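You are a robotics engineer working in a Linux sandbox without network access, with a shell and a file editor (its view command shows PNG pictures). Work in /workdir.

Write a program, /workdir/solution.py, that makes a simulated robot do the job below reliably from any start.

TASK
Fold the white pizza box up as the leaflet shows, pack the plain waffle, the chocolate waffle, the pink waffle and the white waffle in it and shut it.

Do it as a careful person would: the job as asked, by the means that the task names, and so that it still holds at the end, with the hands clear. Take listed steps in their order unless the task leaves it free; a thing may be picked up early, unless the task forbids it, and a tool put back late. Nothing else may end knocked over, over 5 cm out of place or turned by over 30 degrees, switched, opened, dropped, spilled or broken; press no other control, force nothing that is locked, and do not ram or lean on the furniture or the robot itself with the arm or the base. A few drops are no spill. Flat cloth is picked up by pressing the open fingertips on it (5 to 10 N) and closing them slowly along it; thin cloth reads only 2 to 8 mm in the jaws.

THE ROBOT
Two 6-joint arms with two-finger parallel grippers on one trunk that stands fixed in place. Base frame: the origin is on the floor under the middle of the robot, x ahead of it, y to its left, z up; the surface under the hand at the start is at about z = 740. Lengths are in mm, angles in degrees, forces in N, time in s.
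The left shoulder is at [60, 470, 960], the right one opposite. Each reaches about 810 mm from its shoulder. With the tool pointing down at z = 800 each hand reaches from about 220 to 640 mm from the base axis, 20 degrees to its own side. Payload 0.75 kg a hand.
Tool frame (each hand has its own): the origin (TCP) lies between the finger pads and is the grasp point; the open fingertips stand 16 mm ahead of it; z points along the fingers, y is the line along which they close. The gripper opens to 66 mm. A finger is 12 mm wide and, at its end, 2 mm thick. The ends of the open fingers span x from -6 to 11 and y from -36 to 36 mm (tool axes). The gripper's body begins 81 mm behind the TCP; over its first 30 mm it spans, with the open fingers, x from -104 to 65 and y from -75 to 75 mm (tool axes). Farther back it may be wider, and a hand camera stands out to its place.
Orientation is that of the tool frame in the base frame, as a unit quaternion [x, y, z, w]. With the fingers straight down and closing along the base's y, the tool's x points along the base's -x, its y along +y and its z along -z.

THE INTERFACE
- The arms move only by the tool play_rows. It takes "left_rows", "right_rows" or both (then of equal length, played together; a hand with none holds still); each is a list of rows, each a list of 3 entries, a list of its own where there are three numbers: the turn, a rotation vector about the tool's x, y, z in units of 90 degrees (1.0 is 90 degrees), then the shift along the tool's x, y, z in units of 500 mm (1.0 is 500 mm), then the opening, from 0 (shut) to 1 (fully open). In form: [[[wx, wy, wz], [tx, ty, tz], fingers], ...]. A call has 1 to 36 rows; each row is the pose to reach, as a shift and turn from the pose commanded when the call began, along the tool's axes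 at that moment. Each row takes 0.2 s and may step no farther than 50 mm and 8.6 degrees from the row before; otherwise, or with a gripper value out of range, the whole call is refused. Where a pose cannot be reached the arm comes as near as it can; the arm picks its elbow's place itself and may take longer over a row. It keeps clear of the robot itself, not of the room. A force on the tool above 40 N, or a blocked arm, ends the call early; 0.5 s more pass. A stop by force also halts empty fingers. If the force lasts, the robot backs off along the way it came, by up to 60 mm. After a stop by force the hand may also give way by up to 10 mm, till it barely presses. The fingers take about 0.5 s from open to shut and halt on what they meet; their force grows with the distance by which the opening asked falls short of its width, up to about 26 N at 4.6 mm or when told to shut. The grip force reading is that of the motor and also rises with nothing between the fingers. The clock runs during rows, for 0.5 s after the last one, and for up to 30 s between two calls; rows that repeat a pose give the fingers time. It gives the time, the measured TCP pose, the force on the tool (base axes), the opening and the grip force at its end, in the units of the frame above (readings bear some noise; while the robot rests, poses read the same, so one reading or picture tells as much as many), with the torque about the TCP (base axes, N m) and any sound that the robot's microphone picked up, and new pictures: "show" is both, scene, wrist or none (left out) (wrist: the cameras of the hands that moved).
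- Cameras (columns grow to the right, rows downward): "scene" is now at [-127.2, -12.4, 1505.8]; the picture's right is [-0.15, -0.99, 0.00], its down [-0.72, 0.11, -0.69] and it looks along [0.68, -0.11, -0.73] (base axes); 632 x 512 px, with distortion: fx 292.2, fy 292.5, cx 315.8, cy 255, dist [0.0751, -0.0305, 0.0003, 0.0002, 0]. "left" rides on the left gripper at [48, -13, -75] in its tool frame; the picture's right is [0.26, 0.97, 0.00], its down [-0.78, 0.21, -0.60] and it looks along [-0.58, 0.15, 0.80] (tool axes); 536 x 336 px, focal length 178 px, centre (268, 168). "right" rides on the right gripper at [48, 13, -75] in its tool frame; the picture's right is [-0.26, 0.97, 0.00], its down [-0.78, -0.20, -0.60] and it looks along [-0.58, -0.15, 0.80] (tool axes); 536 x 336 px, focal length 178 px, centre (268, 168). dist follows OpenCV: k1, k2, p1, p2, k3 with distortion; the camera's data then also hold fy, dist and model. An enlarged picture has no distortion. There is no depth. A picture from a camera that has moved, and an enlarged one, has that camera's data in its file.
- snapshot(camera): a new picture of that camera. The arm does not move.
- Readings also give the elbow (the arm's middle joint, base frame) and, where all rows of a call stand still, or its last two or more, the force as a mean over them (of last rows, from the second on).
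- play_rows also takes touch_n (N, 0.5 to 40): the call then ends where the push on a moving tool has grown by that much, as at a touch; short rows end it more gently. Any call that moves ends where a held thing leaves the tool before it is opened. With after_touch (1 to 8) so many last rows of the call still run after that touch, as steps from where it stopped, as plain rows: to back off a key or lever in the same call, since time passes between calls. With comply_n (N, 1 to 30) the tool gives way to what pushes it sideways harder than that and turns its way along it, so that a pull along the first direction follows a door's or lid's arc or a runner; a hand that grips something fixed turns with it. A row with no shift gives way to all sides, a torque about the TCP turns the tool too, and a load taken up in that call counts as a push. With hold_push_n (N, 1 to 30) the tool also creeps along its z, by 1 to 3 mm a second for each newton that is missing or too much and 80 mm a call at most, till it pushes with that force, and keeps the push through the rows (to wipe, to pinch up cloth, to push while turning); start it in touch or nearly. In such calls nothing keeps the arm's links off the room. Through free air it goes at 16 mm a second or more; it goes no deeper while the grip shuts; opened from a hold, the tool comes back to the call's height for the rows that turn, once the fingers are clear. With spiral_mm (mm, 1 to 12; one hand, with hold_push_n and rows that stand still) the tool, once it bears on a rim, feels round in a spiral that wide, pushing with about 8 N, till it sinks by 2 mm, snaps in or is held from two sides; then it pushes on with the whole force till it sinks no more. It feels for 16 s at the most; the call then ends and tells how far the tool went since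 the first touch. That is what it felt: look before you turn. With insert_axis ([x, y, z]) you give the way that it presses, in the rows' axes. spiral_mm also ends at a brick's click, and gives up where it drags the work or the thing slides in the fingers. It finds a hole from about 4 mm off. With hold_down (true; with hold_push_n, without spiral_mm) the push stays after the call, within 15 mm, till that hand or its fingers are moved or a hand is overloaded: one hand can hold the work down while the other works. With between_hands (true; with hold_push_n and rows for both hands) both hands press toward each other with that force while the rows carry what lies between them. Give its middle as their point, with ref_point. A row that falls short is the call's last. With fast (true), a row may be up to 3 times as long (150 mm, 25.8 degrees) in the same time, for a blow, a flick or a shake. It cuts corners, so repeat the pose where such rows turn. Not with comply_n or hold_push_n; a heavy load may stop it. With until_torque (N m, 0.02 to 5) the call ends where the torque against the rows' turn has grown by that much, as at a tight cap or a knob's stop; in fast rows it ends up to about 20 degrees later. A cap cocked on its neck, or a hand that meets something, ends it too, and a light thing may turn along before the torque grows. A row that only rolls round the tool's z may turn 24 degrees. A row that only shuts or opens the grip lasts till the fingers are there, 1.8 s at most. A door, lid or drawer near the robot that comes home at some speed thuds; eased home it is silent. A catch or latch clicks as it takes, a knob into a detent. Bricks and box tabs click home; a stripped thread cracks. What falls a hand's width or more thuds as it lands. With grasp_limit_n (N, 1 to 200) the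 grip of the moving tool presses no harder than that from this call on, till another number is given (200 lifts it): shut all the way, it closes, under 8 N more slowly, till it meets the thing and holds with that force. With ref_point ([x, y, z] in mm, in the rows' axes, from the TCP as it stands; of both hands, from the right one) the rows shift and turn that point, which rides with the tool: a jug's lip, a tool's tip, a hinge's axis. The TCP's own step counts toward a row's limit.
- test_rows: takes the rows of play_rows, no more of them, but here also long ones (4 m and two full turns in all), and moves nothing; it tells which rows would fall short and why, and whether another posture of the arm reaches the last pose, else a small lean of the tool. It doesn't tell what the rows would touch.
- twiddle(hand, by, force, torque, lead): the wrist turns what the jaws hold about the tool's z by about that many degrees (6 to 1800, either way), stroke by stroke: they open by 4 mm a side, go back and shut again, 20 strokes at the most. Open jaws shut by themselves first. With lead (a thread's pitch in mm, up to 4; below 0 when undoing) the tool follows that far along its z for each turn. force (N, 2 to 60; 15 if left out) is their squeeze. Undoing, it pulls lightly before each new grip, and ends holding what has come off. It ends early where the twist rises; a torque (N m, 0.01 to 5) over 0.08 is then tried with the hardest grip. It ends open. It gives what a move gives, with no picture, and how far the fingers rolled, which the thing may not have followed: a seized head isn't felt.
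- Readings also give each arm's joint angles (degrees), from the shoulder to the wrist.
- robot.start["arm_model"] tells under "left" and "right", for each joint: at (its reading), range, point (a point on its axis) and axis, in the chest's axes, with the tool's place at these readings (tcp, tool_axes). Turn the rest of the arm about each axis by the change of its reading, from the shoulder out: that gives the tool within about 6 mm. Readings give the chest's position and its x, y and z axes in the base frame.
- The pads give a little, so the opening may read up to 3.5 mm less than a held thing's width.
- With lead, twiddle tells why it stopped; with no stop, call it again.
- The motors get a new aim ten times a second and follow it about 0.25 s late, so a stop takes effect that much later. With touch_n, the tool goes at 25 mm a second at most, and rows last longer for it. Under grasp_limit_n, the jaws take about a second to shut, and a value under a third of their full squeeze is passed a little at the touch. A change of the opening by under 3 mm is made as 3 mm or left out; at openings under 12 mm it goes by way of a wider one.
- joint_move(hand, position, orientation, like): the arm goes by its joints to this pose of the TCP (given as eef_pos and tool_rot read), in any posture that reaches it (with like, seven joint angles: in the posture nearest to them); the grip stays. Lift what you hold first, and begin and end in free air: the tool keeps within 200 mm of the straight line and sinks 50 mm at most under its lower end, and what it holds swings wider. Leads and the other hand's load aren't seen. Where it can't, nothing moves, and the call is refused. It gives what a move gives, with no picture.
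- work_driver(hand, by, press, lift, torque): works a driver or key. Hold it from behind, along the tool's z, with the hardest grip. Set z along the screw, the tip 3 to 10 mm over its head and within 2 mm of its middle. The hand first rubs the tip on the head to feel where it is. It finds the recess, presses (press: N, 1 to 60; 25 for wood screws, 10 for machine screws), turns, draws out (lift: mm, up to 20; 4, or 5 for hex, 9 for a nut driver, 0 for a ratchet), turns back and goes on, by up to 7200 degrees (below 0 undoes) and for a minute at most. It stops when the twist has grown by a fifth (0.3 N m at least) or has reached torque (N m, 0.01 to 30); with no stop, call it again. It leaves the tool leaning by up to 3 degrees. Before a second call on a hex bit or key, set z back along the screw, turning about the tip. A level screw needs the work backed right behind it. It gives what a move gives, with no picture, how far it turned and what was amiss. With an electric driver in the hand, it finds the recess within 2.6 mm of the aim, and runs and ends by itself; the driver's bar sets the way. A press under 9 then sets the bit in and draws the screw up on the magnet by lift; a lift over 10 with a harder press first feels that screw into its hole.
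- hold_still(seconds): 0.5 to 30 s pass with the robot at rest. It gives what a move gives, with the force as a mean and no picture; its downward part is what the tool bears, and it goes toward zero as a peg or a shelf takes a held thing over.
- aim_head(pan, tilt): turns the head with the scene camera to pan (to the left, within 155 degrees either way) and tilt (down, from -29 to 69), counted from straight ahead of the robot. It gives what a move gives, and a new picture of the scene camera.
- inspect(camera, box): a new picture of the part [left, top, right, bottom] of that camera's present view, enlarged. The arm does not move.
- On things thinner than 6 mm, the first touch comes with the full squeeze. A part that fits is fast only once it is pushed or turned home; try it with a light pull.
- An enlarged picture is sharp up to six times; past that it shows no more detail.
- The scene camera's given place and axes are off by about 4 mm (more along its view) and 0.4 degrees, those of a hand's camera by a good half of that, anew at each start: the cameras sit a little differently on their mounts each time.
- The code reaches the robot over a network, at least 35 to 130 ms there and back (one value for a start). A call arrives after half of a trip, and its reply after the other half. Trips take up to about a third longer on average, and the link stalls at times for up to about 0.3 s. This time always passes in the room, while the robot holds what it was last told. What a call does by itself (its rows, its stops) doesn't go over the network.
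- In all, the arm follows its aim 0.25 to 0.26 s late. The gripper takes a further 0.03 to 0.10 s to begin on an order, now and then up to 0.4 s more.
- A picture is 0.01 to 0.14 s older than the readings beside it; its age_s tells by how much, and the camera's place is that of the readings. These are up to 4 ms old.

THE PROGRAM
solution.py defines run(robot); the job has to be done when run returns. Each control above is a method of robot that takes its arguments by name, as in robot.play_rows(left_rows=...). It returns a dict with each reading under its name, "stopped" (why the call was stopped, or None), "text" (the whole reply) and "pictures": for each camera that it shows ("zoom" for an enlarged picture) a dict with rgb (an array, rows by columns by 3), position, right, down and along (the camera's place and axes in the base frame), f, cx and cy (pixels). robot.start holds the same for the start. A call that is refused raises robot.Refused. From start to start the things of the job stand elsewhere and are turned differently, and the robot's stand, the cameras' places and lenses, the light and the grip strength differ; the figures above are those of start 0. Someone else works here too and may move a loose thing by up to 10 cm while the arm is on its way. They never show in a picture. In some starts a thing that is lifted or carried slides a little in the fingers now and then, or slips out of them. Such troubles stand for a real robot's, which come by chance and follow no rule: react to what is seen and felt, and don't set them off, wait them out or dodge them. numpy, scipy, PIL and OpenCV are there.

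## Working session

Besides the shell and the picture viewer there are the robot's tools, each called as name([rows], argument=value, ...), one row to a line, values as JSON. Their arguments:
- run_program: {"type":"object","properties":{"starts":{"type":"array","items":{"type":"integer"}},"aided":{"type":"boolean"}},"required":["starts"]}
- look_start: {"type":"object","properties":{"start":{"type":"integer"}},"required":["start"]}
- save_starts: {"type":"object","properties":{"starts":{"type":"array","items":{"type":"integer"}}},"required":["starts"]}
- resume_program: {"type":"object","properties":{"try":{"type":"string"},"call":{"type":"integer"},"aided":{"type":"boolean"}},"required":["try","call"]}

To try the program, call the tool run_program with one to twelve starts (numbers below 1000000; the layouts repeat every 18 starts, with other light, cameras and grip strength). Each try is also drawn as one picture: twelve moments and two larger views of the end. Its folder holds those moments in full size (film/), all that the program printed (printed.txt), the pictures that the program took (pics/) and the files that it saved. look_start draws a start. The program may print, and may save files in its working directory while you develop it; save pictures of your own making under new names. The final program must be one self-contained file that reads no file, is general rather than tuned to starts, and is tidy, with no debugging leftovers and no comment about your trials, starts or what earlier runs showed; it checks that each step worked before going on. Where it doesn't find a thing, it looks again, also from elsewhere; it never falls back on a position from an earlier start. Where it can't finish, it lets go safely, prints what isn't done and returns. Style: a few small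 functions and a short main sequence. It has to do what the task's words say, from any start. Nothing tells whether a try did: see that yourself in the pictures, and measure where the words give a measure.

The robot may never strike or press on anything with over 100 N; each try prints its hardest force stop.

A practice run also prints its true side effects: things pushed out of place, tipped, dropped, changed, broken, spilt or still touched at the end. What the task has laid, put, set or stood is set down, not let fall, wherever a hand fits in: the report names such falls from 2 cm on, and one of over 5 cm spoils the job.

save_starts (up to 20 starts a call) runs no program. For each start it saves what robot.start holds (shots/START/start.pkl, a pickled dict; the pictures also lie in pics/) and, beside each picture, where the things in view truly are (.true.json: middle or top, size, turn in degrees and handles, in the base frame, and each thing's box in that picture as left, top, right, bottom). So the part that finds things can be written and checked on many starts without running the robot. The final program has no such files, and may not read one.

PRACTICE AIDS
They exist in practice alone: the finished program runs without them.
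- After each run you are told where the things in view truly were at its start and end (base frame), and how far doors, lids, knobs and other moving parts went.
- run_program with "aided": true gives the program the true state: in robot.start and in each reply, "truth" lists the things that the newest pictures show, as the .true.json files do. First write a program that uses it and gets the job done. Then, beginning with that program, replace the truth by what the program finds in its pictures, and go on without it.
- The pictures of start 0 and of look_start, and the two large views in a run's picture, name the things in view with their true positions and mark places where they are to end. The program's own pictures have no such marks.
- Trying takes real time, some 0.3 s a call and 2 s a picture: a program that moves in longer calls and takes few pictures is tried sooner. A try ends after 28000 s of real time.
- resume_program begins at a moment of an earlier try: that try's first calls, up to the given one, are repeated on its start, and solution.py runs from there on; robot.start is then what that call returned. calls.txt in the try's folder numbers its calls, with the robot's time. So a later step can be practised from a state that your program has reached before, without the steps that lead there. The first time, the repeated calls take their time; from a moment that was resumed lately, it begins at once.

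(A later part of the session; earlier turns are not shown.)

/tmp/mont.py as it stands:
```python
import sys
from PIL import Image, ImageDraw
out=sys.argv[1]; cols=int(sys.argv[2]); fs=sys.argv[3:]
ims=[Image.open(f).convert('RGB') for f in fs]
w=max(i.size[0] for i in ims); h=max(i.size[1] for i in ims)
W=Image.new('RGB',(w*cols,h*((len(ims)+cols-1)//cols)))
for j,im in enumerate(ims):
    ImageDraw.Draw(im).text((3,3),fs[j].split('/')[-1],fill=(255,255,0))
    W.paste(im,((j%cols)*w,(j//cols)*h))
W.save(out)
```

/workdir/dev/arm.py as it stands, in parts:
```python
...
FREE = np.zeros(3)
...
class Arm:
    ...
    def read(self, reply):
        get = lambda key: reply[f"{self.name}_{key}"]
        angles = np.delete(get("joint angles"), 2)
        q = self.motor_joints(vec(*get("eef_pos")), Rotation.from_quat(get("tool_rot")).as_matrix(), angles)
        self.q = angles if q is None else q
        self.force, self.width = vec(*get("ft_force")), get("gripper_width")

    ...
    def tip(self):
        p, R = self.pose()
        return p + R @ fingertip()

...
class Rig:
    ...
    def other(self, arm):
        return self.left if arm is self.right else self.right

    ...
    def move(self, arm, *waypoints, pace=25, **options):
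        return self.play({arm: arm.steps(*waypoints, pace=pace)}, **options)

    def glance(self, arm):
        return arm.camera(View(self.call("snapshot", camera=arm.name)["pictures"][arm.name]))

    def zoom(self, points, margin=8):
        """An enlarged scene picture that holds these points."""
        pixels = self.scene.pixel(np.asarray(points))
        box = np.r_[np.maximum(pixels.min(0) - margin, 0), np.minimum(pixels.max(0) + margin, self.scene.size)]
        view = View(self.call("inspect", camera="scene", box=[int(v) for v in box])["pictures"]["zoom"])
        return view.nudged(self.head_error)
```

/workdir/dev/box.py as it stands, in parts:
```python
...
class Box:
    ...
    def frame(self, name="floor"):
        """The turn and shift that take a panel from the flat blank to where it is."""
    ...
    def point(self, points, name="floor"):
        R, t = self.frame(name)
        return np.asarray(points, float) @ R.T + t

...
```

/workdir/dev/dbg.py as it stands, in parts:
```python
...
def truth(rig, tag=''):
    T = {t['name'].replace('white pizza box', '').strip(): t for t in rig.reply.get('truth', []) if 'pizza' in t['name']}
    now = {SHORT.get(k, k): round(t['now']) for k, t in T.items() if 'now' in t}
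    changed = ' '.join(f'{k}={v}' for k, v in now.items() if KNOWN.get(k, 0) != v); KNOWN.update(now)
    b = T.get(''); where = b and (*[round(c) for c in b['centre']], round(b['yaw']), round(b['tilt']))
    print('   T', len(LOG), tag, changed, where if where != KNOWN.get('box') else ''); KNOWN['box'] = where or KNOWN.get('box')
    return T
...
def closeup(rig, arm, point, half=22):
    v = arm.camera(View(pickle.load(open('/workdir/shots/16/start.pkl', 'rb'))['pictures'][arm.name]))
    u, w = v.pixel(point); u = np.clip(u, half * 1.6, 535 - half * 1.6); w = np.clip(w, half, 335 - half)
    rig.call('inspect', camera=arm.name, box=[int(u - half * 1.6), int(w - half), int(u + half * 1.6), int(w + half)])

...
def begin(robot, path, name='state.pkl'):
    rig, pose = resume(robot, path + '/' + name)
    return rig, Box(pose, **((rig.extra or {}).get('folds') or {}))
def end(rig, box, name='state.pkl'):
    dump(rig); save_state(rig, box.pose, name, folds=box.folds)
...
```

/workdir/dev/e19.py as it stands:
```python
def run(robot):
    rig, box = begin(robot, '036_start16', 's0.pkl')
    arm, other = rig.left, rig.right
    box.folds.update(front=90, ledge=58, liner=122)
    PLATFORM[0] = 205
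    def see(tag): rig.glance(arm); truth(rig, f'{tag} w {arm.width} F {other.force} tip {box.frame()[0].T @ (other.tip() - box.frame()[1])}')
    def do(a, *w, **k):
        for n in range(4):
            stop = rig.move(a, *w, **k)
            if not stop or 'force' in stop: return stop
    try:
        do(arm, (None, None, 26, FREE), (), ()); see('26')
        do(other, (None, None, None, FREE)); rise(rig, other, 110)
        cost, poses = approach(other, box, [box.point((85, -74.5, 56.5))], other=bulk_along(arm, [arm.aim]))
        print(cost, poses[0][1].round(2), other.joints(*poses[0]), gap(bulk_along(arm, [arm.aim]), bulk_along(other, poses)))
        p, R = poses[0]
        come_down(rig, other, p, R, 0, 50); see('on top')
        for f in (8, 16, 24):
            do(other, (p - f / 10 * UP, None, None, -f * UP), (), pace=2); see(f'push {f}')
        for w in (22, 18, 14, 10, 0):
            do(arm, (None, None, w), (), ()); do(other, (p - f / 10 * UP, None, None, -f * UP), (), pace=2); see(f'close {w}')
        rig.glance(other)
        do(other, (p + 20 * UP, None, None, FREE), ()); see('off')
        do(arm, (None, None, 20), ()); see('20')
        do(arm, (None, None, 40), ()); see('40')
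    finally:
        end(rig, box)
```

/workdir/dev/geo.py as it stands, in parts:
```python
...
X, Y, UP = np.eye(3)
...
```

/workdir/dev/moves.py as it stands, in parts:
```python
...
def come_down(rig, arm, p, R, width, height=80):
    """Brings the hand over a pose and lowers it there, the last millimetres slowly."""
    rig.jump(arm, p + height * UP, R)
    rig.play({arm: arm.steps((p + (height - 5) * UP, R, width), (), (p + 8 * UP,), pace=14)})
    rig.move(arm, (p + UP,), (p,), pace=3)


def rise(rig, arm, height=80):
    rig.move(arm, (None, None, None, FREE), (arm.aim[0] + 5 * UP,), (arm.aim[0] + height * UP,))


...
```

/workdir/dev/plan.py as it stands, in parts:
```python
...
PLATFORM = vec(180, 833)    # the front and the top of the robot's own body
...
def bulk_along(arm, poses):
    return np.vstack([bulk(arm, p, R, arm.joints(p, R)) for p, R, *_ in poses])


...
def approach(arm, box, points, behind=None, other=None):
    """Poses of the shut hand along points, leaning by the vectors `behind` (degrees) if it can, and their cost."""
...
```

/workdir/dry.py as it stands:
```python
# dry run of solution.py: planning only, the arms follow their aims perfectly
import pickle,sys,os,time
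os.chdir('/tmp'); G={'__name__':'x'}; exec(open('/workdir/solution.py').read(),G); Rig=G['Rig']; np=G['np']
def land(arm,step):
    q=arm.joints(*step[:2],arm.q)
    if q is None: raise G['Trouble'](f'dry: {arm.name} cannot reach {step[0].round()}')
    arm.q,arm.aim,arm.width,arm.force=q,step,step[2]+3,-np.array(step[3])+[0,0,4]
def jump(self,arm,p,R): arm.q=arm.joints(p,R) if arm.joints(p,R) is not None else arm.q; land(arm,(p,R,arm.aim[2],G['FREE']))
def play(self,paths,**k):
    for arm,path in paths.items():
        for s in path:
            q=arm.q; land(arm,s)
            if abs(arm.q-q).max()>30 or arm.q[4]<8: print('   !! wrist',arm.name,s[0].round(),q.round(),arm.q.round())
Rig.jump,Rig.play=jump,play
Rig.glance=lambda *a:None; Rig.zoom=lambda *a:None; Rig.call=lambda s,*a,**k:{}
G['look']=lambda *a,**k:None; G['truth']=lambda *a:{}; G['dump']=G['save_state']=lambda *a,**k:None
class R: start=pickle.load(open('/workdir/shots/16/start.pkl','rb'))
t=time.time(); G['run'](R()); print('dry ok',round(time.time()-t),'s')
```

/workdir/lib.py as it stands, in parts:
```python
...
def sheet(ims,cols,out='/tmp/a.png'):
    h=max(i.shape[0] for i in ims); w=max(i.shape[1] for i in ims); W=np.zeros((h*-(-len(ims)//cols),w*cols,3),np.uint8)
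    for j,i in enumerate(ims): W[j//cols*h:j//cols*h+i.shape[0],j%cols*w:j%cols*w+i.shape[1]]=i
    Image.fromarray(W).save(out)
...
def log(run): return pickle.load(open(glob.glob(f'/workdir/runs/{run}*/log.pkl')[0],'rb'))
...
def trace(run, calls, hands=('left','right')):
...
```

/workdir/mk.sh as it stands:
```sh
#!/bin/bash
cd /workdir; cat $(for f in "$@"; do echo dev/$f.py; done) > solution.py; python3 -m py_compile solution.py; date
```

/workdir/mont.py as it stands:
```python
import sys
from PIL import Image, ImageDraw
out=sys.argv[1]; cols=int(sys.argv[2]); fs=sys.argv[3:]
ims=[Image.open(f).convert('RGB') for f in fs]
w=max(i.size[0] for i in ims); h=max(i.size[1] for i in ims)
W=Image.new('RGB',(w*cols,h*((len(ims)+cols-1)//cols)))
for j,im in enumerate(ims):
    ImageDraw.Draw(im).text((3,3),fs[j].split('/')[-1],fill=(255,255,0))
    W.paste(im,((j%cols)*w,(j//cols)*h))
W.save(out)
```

resume_program(try="036_start16", call=333, aided=true)

```text
start 16: the program ran to its end; ended at 548 s after 39 calls; force stops 0; side effects: waffle box front is still touched; waffle box inner is still touched; picture: runs/039_start16/film.png
truly, at the start (base frame, mm): white pizza box middle [408.0, 100.0, 741.0], turned 178.0 degrees; plain waffle middle [346.0, -306.0, 760.0], turned -92.0 degrees; white pizza box inside top [408.0, 98.0, 743.0], turned 178.0 degrees; chocolate waffle middle [430.0, -314.0, 760.0], turned -99.0 degrees; pink waffle middle [513.0, -322.0, 760.0], turned -93.0 degrees; white waffle middle [597.0, -330.0, 760.0], turned -97.0 degrees; power valve middle [350.0, -453.0, 792.0], turned -90.0 degrees; power valve middle [415.0, -453.0, 792.0], turned -90.0 degrees; power valve middle [480.0, -453.0, 792.0], turned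 -90.0 degrees; waffle board middle [472.0, -318.0, 745.0], turned -95.0 degrees; rectifier valve middle [415.0, -518.0, 792.0], turned -90.0 degrees; small valve middle [260.0, -445.0, 778.0], turned -90.0 degrees; white pizza box back wall middle [404.0, -4.0, 741.0], turned to -0.0 degrees (shut 90.0, open 0.0); white pizza box right back ear middle [273.0, 2.0, 741.0], turned to 0.0 degrees (shut 90.0, open 0.0); white pizza box right side middle [277.0, 105.0, 741.0], turned to 0.0 degrees (shut 90.0, open 0.0); small valve middle [350.0, -518.0, 778.0], turned -90.0 degrees
truly, at the end (base frame, mm): white pizza box middle [433.0, 159.0, 742.0], turned -179.0 degrees; plain waffle middle [346.0, -306.0, 760.0], turned -92.0 degrees; white pizza box inside top [433.0, 157.0, 743.0], turned -179.0 degrees; chocolate waffle middle [430.0, -314.0, 760.0], turned -99.0 degrees; white waffle middle [597.0, -330.0, 760.0], turned -97.0 degrees; white pizza box inner wall middle [432.0, 222.0, 786.0], turned to 97.4 degrees (shut 90.0, open 0.0); white pizza box front wall middle [431.0, 242.0, 767.0], turned to 80.5 degrees (shut 90.0, open 0.0); white pizza box wall top middle [431.0, 245.0, 794.0], turned to 29.9 degrees (shut 90.0, open 0.0); white pizza box left front ear middle [509.0, 236.0, 767.0], turned to 88.9 degrees (shut 90.0, open 0.0); white pizza box right front ear middle [354.0, 233.0, 767.0], turned to 88.9 degrees (shut 90.0, open 0.0); white pizza box right back ear middle [355.0, 75.0, 767.0], turned to 76.2 degrees (shut 90.0, open 0.0); white pizza box left side middle [540.0, 161.0, 767.0], turned to 88.9 degrees (shut 90.0, open 0.0); white pizza box right side middle [326.0, 156.0, 767.0], turned to 88.9 degrees (shut 90.0, open 0.0); white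 pizza box left back ear middle [513.0, 82.0, 767.0], turned to 85.2 degrees (shut 90.0, open 0.0); white pizza box back wall middle [435.0, 54.0, 742.0], turned to -0.1 degrees (shut 90.0, open 0.0); side brush middle [396.0, 389.0, 747.0], turned -90.0 degrees
truly, parts that move: white pizza box back wall turns from 90 (shut) to 0 (open) degrees: -0 at the start, -0.1 to 0.7 on the way, -0.1 at the end; white pizza box right back ear turns from 90 (shut) to 0 (open) degrees: 0 at the start, 0 to 91 on the way, 76.2 at the end; white pizza box right side turns from 90 (shut) to 0 (open) degrees: 0 at the start, 0 to 88.9 on the way, 88.9 at the end; white pizza box front wall turns from 90 (shut) to 0 (open) degrees: 90.6 at the start, 80.5 to 90.6 on the way, 80.5 at the end; white pizza box inner wall turns from 90 (shut) to 0 (open) degrees: 122 at the start, 97.4 to 124.6 on the way, 97.4 at the end; white pizza box wall top turns from 90 (shut) to 0 (open) degrees: 57.3 at the start, 29.7 to 58.5 on the way, 29.9 at the end; white pizza box left back ear turns from 90 (shut) to 0 (open) degrees: 85.7 at the start, 85.2 to 85.7 on the way, 85.2 at the end; white pizza box left side turns from 90 (shut) to 0 (open) degrees: 88.7 at the start, 88.7 to 89 on the way, 88.9 at the end
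   T 2 26 w 26.5 F [ 1.4  3.4 22.2] tip [ 0.5 20.8  4. ] fw=90 iw=118 top=45 RBe=91 LBe=86 Ls=89 Rs=88 (414, 118, 741, -180, 0)
38.26546722780912 [[ 0.  -1.   0.3]
 [-0.7  0.2  0.7]
 [-0.7 -0.2 -0.7]] [ 67.2  58.   55.2   1.4  21.1 -12.1] 26.366814383248453
   STOP 5 stopped (right hand): the arm was blocked (hand on the other arm); the commanded pose is now the measured one
   T 8 on top w 26.2 F [-3.3 -7.5  2.4] tip [ -6.6 -27.3  71.2] iw=115 fw=89 top=42 LBe=85 (428, 160, 742, -178, 0)
   T 10 push 8 w 26.2 F [0.6 1.6 2.7] tip [ -3.1 -21.9  52.9]  
   T 12 push 16 w 26.2 F [-1.4 -0.3  1.6] tip [  2.  -16.8  33.7]  
   T 14 push 24 w 26.2 F [-0.5 -0.5  1.8] tip [ 7.2 -4.7  8.6] RBe=76 Rs=89 (427, 159, 742, -179, 0)
   T 17 close 22 w 21.4 F [-5.  -7.2  3. ] tip [ 7.3 -4.4  7.7] iw=122 fw=90 top=41 bw=1 (431, 154, 743, -179, 1)
   STOP 18 stopped in row 2 (left hand): the held thing left the tool; the commanded pose is now the measured one
   T 21 close 18 w 16.7 F [-0.3 -0.5  0.1] tip [ 7.5 -4.4  7.8] iw=124 top=44 (431, 151, 743, -179, 1)
   STOP 22 stopped in row 3 (left hand): the held thing left the tool; the commanded pose is now the measured one
   T 25 close 14 w 13.3 F [-0.9 -1.4 -0.4] tip [ 7.3 -4.5  8. ] iw=122 top=51 (431, 151, 742, -179, 1)
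   STOP 26 stopped in row 3 (left hand): the held thing left the tool; the commanded pose is now the measured one
   T 29 close 10 w 10.5 F [-0.2  0.1  0.6] tip [ 7.2 -4.7  8.3] iw=121 top=56 bw=0 (430, 149, 742, -179, 1)
   T 32 close 0 w 8.2 F [-0.2  0.2  0.6] tip [ 7.2 -4.8  8.4] top=58 (431, 148, 743, -179, 0)
   T 35 off w 8.2 F [ 0.5  1.4 -4.6] tip [ -6.5 -27.8  92.9] RFe=90 (431, 149, 743, -179, 0)
   T 37 20 w 21.4 F [ 1.   0.8 -4.9] tip [ -7.5 -27.4  94.1] iw=118 top=48 (432, 153, 742, -179, 0)
   T 39 40 w 41.1 F [ 0.4  0.7 -2.4] tip [ -9.3 -27.1  95.5] iw=97 fw=80 top=30 RFe=89 (433, 159, 742, -179, 0)
STATE state.pkl at call 372
```

```bash
cd /workdir
python3 - <<'E'
s=open('dev/e19.py').read()
s=s.replace("        come_down(rig, other, p, R, 0, 50); see('on top')","        do(other, (other.aim[0] - 130 * Y,)); rig.jump(other, p + 60 * UP - 200 * Y, R); do(other, (p + 50 * UP,), (p + 8 * UP,)); do(other, (p,), pace=3); see('on top')")
open('dev/e19.py','w').write(s)
E
./mk.sh geo cam blank arm calib box look plan moves dbg e19 && python3 dry.py
```

```text
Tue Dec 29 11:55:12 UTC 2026
   !! wrist left [422. 193. 768.] [55. 33. 52. -0. 97. 55.] [38. 38. 92. -2. 54. 37.]
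   !! wrist right [421.  90. 756.] [ 22.  -1. 102.  -0.  80.  22.] [51. 58. 66. 56. 24.  6.]
38.26546722780912 [[ 0.  -1.   0.3]
 [-0.7  0.2  0.7]
 [-0.7 -0.2 -0.7]] [ 67.2  58.   55.2   1.4  21.1 -12.1] 26.366814383248453
   !! wrist right [331.  30. 866.] [ 58.  25. 107.  76.   8. -93.] [ 59.  27. 102.  57.   8. -73.]
dry ok 0 s
```

resume_program(try="036_start16", call=333, aided=true)

```text
start 16: the program crashed; ended at 547 s after 35 calls; force stops 0; side effects: waffle box front is still touched; waffle box inner is still touched; waffle box right side is still touched; picture: runs/040_start16/film.png
truly, at the start (base frame, mm): white pizza box middle [408.0, 100.0, 741.0], turned 178.0 degrees; plain waffle middle [346.0, -306.0, 760.0], turned -92.0 degrees; white pizza box inside top [408.0, 98.0, 743.0], turned 178.0 degrees; chocolate waffle middle [430.0, -314.0, 760.0], turned -99.0 degrees; pink waffle middle [513.0, -322.0, 760.0], turned -93.0 degrees; white waffle middle [597.0, -330.0, 760.0], turned -97.0 degrees; power valve middle [350.0, -453.0, 792.0], turned -90.0 degrees; power valve middle [415.0, -453.0, 792.0], turned -90.0 degrees; power valve middle [480.0, -453.0, 792.0], turned -90.0 degrees; waffle board middle [472.0, -318.0, 745.0], turned -95.0 degrees; rectifier valve middle [415.0, -518.0, 792.0], turned -90.0 degrees; small valve middle [260.0, -445.0, 778.0], turned -90.0 degrees; white pizza box back wall middle [404.0, -4.0, 741.0], turned to -0.0 degrees (shut 90.0, open 0.0); white pizza box right back ear middle [273.0, 2.0, 741.0], turned to 0.0 degrees (shut 90.0, open 0.0); white pizza box right side middle [277.0, 105.0, 741.0], turned to 0.0 degrees (shut 90.0, open 0.0); small valve middle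 [350.0, -518.0, 778.0], turned -90.0 degrees
truly, at the end (base frame, mm): white pizza box middle [415.0, 116.0, 743.0], turned 179.0 degrees; white pizza box inside top [415.0, 114.0, 744.0], turned 179.0 degrees; pink waffle middle [513.0, -322.0, 760.0], turned -93.0 degrees; white waffle middle [597.0, -330.0, 760.0], turned -97.0 degrees; white pizza box inner wall middle [416.0, 189.0, 771.0], turned to 121.1 degrees (shut 90.0, open 0.0); white pizza box front wall middle [416.0, 195.0, 767.0], turned to 90.5 degrees (shut 90.0, open 0.0); white pizza box wall top middle [416.0, 192.0, 794.0], turned to 58.3 degrees (shut 90.0, open 0.0); white pizza box right side middle [308.0, 118.0, 768.0], turned to 87.8 degrees (shut 90.0, open 0.0); white pizza box left side middle [522.0, 114.0, 768.0], turned to 88.9 degrees (shut 90.0, open 0.0); white pizza box right back ear middle [334.0, 43.0, 769.0], turned to 90.9 degrees (shut 90.0, open 0.0); white pizza box left back ear middle [493.0, 37.0, 769.0], turned to 85.5 degrees (shut 90.0, open 0.0); white pizza box back wall middle [413.0, 12.0, 743.0], turned to -1.0 degrees (shut 90.0, open 0.0); side brush middle [396.0, 389.0, 747.0], turned -90.0 degrees; ball castor middle [282.0, 368.0, 753.0], turned -90.0 degrees; mop plate middle [475.0, 446.0, 748.0], turned -90.0 degrees; wheel unit middle [282.0, 436.0, 769.0], turned -90.0 degrees
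truly, parts that move: white pizza box back wall turns from 90 (shut) to 0 (open) degrees: -0 at the start, -1 to 0.3 on the way, -1 at the end; white pizza box right back ear turns from 90 (shut) to 0 (open) degrees: 0 at the start, 0 to 91 on the way, 90.9 at the end; white pizza box right side turns from 90 (shut) to 0 (open) degrees: 0 at the start, 0 to 87.8 on the way, 87.8 at the end; white pizza box front wall turns from 90 (shut) to 0 (open) degrees: 90.6 at the start, 89 to 90.6 on the way, 90.5 at the end; white pizza box inner wall turns from 90 (shut) to 0 (open) degrees: 122 at the start, 113.4 to 123.2 on the way, 121.1 at the end; white pizza box wall top turns from 90 (shut) to 0 (open) degrees: 57.3 at the start, 41.7 to 58.3 on the way, 58.3 at the end; white pizza box left back ear turns from 90 (shut) to 0 (open) degrees: 85.7 at the start, 85.5 to 85.7 on the way, 85.5 at the end; white pizza box left side turns from 90 (shut) to 0 (open) degrees: 88.7 at the start, 88.7 to 88.9 on the way, 88.9 at the end
16 w 25.8 F [ 2.2  2.9 12.4] tip [ 85.  -67.7  40. ]  
   T 15 push 24 w 25.8 F [ 2.4  4.7 20.8] tip [ 85.  -67.6  39.7]  
   T 18 close 22 w 23.1 F [ 3.7  8.  21.1] tip [ 84.6 -66.9  38.8] iw=118 fw=90 top=43 Rs=87 (415, 122, 742, 179, 0)
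   STOP 19 stopped in row 3 (left hand): the held thing left the tool; the commanded pose is now the measured one
   T 22 close 18 w 17.3 F [1.5 3.7 0.2] tip [ 83.3 -66.2  39. ] iw=122 top=45 (415, 121, 742, 179, 0)
   STOP 23 stopped in row 3 (left hand): the held thing left the tool; the commanded pose is now the measured one
   T 26 close 14 w 14.6 F [ 0.8  3.6 -0.1] tip [ 83.3 -66.   38.8] iw=120 top=50 Rs=88 (416, 119, 742, 180, 0)
   STOP 27 stopped in row 3 (left hand): the held thing left the tool; the commanded pose is now the measured one
   T 30 close 10 w 11.2 F [-0.7 -1.5 -0.3] tip [ 83.2 -66.   39. ] iw=121 top=55 (415, 117, 742, 179, 0)
   T 33 close 0 w 8.2 F [1.5 4.4 0.5] tip [ 83.  -66.   39.1] top=58 bw=-1 (415, 116, 743, 179, 1)
STATE state.pkl at call 367
Traceback (most recent call last):
  File "solution.py", line 1059, in run
    do(other, (p + 20 * UP, None, None, FREE), ()); see('off')
    ~~^^^^^^^^^^^^^^^^^^^^^^^^^^^^^^^^^^^^^^^^^^^^
  File "solution.py", line 1045, in do
    stop = rig.move(a, *w, **k)
  File "solution.py", line 398, in move
    return self.play({arm: arm.steps(*waypoints, pace=pace)}, **options)
           ~~~~~~~~~^^^^^^^^^^^^^^^^^^^^^^^^^^^^^^^^^^^^^^^^^^^^^^^^^^^^
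  File "solution.py", line 389, in play
    stopped = self.call("play_rows", **{arm.name + "_rows": plan[0] for arm, plan in plans.items()},
              ~~~~~~~~~^^^^^^^^^^^^^^^^^^^^^^^^^^^^^^^^^^^^^^^^^^^^^^^^^^^^^^^^^^^^^^^^^^^^^^^^^^^^^
  File "solution.py", line 952, in _logged
    r = _call(self, control, **a)
  File "solution.py", line 368, in call
    self.reply = getattr(self.robot, control)(**arguments)
                 ~~~~~~~~~~~~~~~~~~~~~~~~~~~~^^^^^^^^^^^^^
Refused: row 2 steps farther than a row can; nothing moved
```

```bash
cd /workdir && head -12 runs/040_start16/printed.txt | cut -c1-200; python3 - <<'E'
from lib import *
trace('040',range(5,16),('right',))
L=log('040'); ims=[]
for i,(c,S,r) in enumerate(L):
    if c=='snapshot': ims.append(r['pictures']['left']['rgb'])
sheet([ims[k] for k in (1,2,4,8)],2)
E
```

```text
   T 2 26 w 26.5 F [ 1.5  3.6 22. ] tip [ 0.5 20.8  4. ] iw=118 fw=90 top=44 RBe=91 LBe=86 Ls=89 Rs=88 (414, 118, 741, -180, 0)
38.26546722780912 [[ 0.  -1.   0.3]
 [-0.7  0.2  0.7]
 [-0.7 -0.2 -0.7]] [ 67.2  58.   55.2   1.4  21.1 -12.1] 26.366814383248453
   T 9 on top w 26.2 F [0.3 0.  2.1] tip [ 84.8 -77.   60.9] iw=114 fw=89 top=42 (416, 124, 742, -180, 0)
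   T 11 push 8 w 25.8 F [1.8 3.  7.2] tip [ 85.9 -68.4  40.8]  
   T 13 push 16 w 25.8 F [ 2.2  2.9 12.4] tip [ 85.  -67.7  40. ]  
   T 15 push 24 w 25.8 F [ 2.4  4.7 20.8] tip [ 85.  -67.6  39.7]  
   T 18 close 22 w 23.1 F [ 3.7  8.  21.1] tip [ 84.6 -66.9  38.8] iw=118 fw=90 top=43 Rs=87 (415, 122, 742, 179, 0)
   STOP 19 stopped in row 3 (left hand): the held thing left the tool; the commanded pose is now the measured one
   T 22 close 18 w 17.3 F [1.5 3.7 0.2] tip [ 83.3 -66.2  39. ] iw=122 top=45 (415, 121, 742, 179, 0)
   STOP 23 stopped in row 3 (left hand): the held thing left the tool; the commanded pose is now the measured one
5 play_ right tip [422.  -30.2 854.8] err [ 1.5 -0.3  0. ] F [ 4.6  4.4 -3.1] w 0.0 q [ 41.  30.  97.  64.  30. -10.]
6 joint right tip [335.6  -5.9 851.2] err [ 0.7 -0.  -5.2] F [ 2.8  5.1 -2.7] w 0.0 q [  56.   23.  112.   92.    9. -111.]
7 play_ right tip [333.  193.5 803.2] err [-1.9 -0.6 -1.3] F [-0.5 -0.6  1.8] w 0.0 q [ 67.  57.  56.   1.  22. -12.]
8 play_ right tip [335.1 196.6 800.9] err [0.2 2.3 4.3] F [0.3 0.  2.1] w 0.0 q [ 67.  58.  55.   2.  21. -12.]
10 play_ right tip [334.1 188.  780.8] err [ -0.7  -5.8 -14.7] F [1.8 3.  7.2] w 0.0 q [ 67.  59.  56.   2.  21. -12.]
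12 play_ right tip [335.  187.3 780. ] err [  0.2  -6.5 -14.7] F [ 2.2  2.9 12.4] w 0.0 q [ 67.  59.  56.   1.  21. -12.]
14 play_ right tip [335.  187.2 779.7] err [  0.2  -6.6 -14.2] F [ 2.4  4.7 20.8] w 0.0 q [ 67.  59.  56.   2.  21. -11.]Traceback (most recent call last):
  File "<stdin>", line 5, in <module>
KeyError: 'left'
```

View /tmp/a.png

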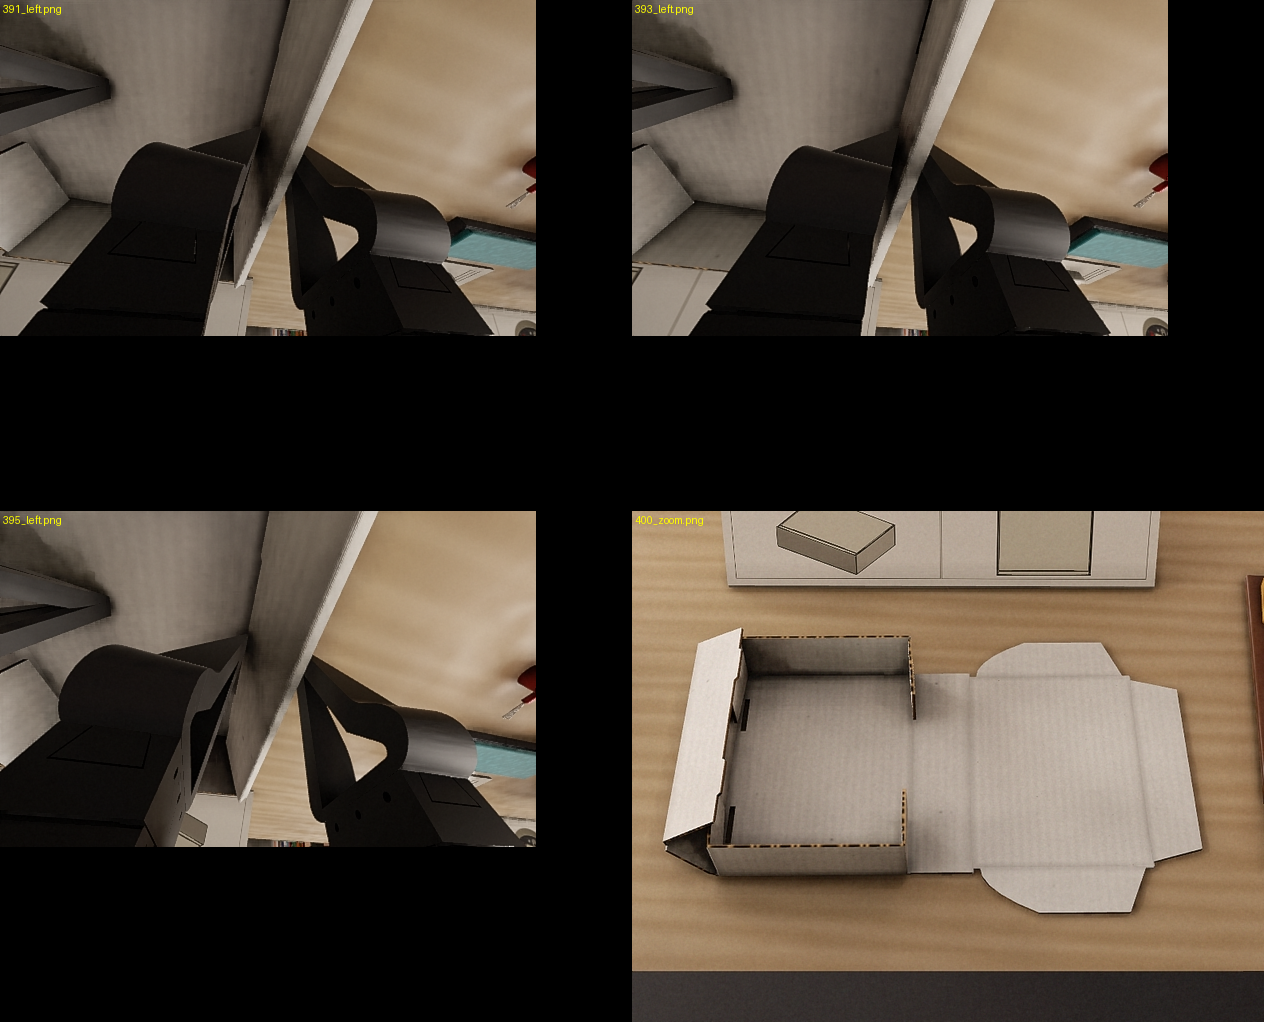

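```bash
cd /workdir && cat > dev/e19.py <<'E'


def run(robot):
    rig, box = begin(robot, '036_start16', 's0.pkl')
    arm, other = rig.left, rig.right
    box.folds.update(front=90, ledge=58, liner=122)
    PLATFORM[0] = 205
    def see(tag): rig.glance(arm); truth(rig, f'{tag} w {arm.width} F {other.force} tip {box.frame()[0].T @ (other.tip() - box.frame()[1])}')
    def do(a, *w, **k):
        for n in range(4):
            stop = rig.move(a, *w, **k)
            if not stop or 'force' in stop: return stop
    def tabs():
        closeup(rig, arm, box.point((59, -72, 3)), 28); rig.zoom(box.point([(-30, -60, 0), (-90, -85, 10)]), 4)
    try:
        rig.glance(other); closeup(rig, other, box.point((59, -72, 3)), 28); closeup(rig, other, box.point((-59, -72, 3)), 28); tabs()
        do(other, (None, None, None, FREE)); rise(rig, other, 110)
        cost, poses = approach(other, box, [box.point((85, -74.5, 56.5))], other=bulk_along(arm, [arm.aim]))
        p, R = poses[0]
        do(other, (other.aim[0] - 60 * Y,)); rig.jump(other, p + 70 * UP - 130 * Y, R); do(other, (p + 50 * UP,), (p + 8 * UP,)); do(other, (p,), pace=3); see('on top')
        for f in (8, 16, 24):
            do(other, (p - f / 10 * UP, None, None, -f * UP), (), pace=2); see(f'push {f}')
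        tabs()
        for w in (13, 18, 24, 18, 13, 0):
            do(arm, (None, None, w), (), ()); do(other, (p - f / 10 * UP, None, None, -f * UP), (), pace=2); see(f'width {w}')
            if w in (24, 0): tabs()
        do(other, (p + 20 * UP, None, None, FREE), ()); see('off')
        do(arm, (None, None, 20), ()); see('20')
        do(arm, (None, None, 40), ()); see('40')
    finally:
        end(rig, box)
E
./mk.sh geo cam blank arm calib box look plan moves dbg e19 && python3 dry.py
```

```text
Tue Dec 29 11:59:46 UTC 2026
   !! wrist right [421.  90. 756.] [ 22.  -1. 102.  -0.  80.  22.] [51. 58. 66. 56. 24.  6.]
   !! wrist left [422. 193. 768.] [55. 33. 52. -0. 97. 55.] [38. 38. 92. -2. 54. 37.]
dry ok 0 s
```

resume_program(try="036_start16", call=333, aided=true)

```text
start 16: the program crashed; ended at 543 s after 43 calls; force stops 0; side effects: waffle box front is still touched; waffle box roll is still touched; waffle box inner is still touched; picture: runs/041_start16/film.png
truly, at the start (base frame, mm): white pizza box middle [408.0, 100.0, 741.0], turned 178.0 degrees; plain waffle middle [346.0, -306.0, 760.0], turned -92.0 degrees; white pizza box inside top [408.0, 98.0, 743.0], turned 178.0 degrees; chocolate waffle middle [430.0, -314.0, 760.0], turned -99.0 degrees; pink waffle middle [513.0, -322.0, 760.0], turned -93.0 degrees; white waffle middle [597.0, -330.0, 760.0], turned -97.0 degrees; power valve middle [350.0, -453.0, 792.0], turned -90.0 degrees; power valve middle [415.0, -453.0, 792.0], turned -90.0 degrees; power valve middle [480.0, -453.0, 792.0], turned -90.0 degrees; waffle board middle [472.0, -318.0, 745.0], turned -95.0 degrees; rectifier valve middle [415.0, -518.0, 792.0], turned -90.0 degrees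; small valve middle [260.0, -445.0, 778.0], turned -90.0 degrees; white pizza box back wall middle [404.0, -4.0, 741.0], turned to -0.0 degrees (shut 90.0, open 0.0); white pizza box right back ear middle [273.0, 2.0, 741.0], turned to 0.0 degrees (shut 90.0, open 0.0); white pizza box right side middle [277.0, 105.0, 741.0], turned to 0.0 degrees (shut 90.0, open 0.0); small valve middle [350.0, -518.0, 778.0], turned -90.0 degrees
truly, at the end (base frame, mm): white pizza box middle [413.0, 119.0, 742.0], turned 180.0 degrees; white pizza box inside top [413.0, 117.0, 743.0], turned 180.0 degrees; pink waffle middle [513.0, -322.0, 760.0], turned -93.0 degrees; white waffle middle [597.0, -330.0, 760.0], turned -97.0 degrees; white pizza box inner wall middle [413.0, 192.0, 769.0], turned to 109.5 degrees (shut 90.0, open 0.0); white pizza box front wall middle [413.0, 198.0, 767.0], turned to 90.0 degrees (shut 90.0, open 0.0); white pizza box wall top middle [413.0, 195.0, 793.0], turned to 70.7 degrees (shut 90.0, open 0.0); white pizza box right front ear middle [335.0, 195.0, 767.0], turned to 89.6 degrees (shut 90.0, open 0.0); white pizza box right side middle [306.0, 119.0, 767.0], turned to 88.4 degrees (shut 90.0, open 0.0); white pizza box left side middle [520.0, 119.0, 767.0], turned to 88.4 degrees (shut 90.0, open 0.0); white pizza box right back ear middle [334.0, 44.0, 767.0], turned to 91.0 degrees (shut 90.0, open 0.0); white pizza box left back ear middle [492.0, 41.0, 767.0], turned to 85.5 degrees (shut 90.0, open 0.0); white pizza box back wall middle [413.0, 15.0, 742.0], turned to -0.2 degrees (shut 90.0, open 0.0); side brush middle [396.0, 389.0, 747.0], turned -90.0 degrees; ball castor middle [282.0, 368.0, 753.0], turned -90.0 degrees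; mop plate middle [475.0, 446.0, 748.0], turned -90.0 degrees
truly, parts that move: white pizza box back wall turns from 90 (shut) to 0 (open) degrees: -0 at the start, -0.8 to -0 on the way, -0.2 at the end; white pizza box right back ear turns from 90 (shut) to 0 (open) degrees: 0 at the start, 0 to 91 on the way, 91 at the end; white pizza box right side turns from 90 (shut) to 0 (open) degrees: 0 at the start, 0 to 88.4 on the way, 88.4 at the end; white pizza box front wall turns from 90 (shut) to 0 (open) degrees: 90.6 at the start, 89.6 to 90.6 on the way, 90 at the end; white pizza box inner wall turns from 90 (shut) to 0 (open) degrees: 122 at the start, 105.8 to 122 on the way, 109.5 at the end; white pizza box wall top turns from 90 (shut) to 0 (open) degrees: 57.3 at the start, 57.3 to 70.7 on the way, 70.7 at the end; white pizza box left back ear turns from 90 (shut) to 0 (open) degrees: 85.7 at the start, 85.5 to 85.7 on the way, 85.5 at the end; white pizza box left side turns from 90 (shut) to 0 (open) degrees: 88.7 at the start, 88.4 to 88.7 on the way, 88.4 at the end
   T 12 on top w 8.2 F [-3.5 -8.3  3.5] tip [ 84.4 -74.6  57.3] fw=90 iw=120 top=59 Rs=88 Ls=89 RBe=91 LBe=86 (413, 119, 742, -180, 0)
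   T 14 push 8 w 8.2 F [ 0.   0.7 11. ] tip [ 84.6 -74.3  56. ]  
   T 16 push 16 w 8.2 F [ 0.4  2.2 19.6] tip [ 84.4 -73.6  55.2] top=60 bw=-1 
   T 18 push 24 w 8.2 F [ 2.2  2.6 26.7] tip [ 84.2 -72.   53.2]  
   T 23 width 13 w 13.3 F [-1.  -0.7 27.6] tip [ 84.2 -71.5  51.2] iw=106 top=70 bw=0 (414, 120, 742, -179, 0)
   T 26 width 18 w 18.4 F [ 1.1 -0.2 27.5] tip [ 84.2 -71.5  51.2]  
   T 29 width 24 w 24.1 F [ 1.7  1.4 26.7] tip [ 84.2 -71.5  51.1]  
   T 34 width 18 w 18.4 F [ 1.3  0.7 27.5] tip [ 84.1 -71.5  51.1]  
   T 37 width 13 w 13.3 F [ 1.5  1.3 26.9] tip [ 84.1 -71.5  51.1]  
   T 40 width 0 w 8.2 F [ 0.7 -1.5 27.4] tip [ 83.9 -71.2  50.9] iw=110 top=71 Ls=88 (413, 119, 742, 180, 0)
STATE state.pkl at call 375
Traceback (most recent call last):
  File "solution.py", line 1061, in run
    do(other, (p + 20 * UP, None, None, FREE), ()); see('off')
    ~~^^^^^^^^^^^^^^^^^^^^^^^^^^^^^^^^^^^^^^^^^^^^
  File "solution.py", line 1045, in do
    stop = rig.move(a, *w, **k)
  File "solution.py", line 398, in move
    return self.play({arm: arm.steps(*waypoints, pace=pace)}, **options)
           ~~~~~~~~~^^^^^^^^^^^^^^^^^^^^^^^^^^^^^^^^^^^^^^^^^^^^^^^^^^^^
  File "solution.py", line 389, in play
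    stopped = self.call("play_rows", **{arm.name + "_rows": plan[0] for arm, plan in plans.items()},
              ~~~~~~~~~^^^^^^^^^^^^^^^^^^^^^^^^^^^^^^^^^^^^^^^^^^^^^^^^^^^^^^^^^^^^^^^^^^^^^^^^^^^^^
  File "solution.py", line 952, in _logged
    r = _call(self, control, **a)
  File "solution.py", line 368, in call
    self.reply = getattr(self.robot, control)(**arguments)
                 ~~~~~~~~~~~~~~~~~~~~~~~~~~~~^^^^^^^^^^^^^
Refused: row 2 steps farther than a row can; nothing moved
```

```bash
cd /workdir && ls runs/041_start16/pics | grep png | tr '\n' ' '; python3 mont.py /tmp/a.png 3 $(ls runs/041_start16/pics/*zoom.png | tail -10 | sed -n '1p;3p;4p;7p;8p;9p')
```

```text
382_left.png 383_right.png 384_zoom.png 385_zoom.png 386_zoom.png 387_zoom.png 394_left.png 396_left.png 398_left.png 400_left.png 401_zoom.png 402_zoom.png 405_left.png 408_left.png 411_left.png 412_zoom.png 413_zoom.png 416_left.png 420_left.png 423_left.png 424_zoom.png 425_zoom.png 
```

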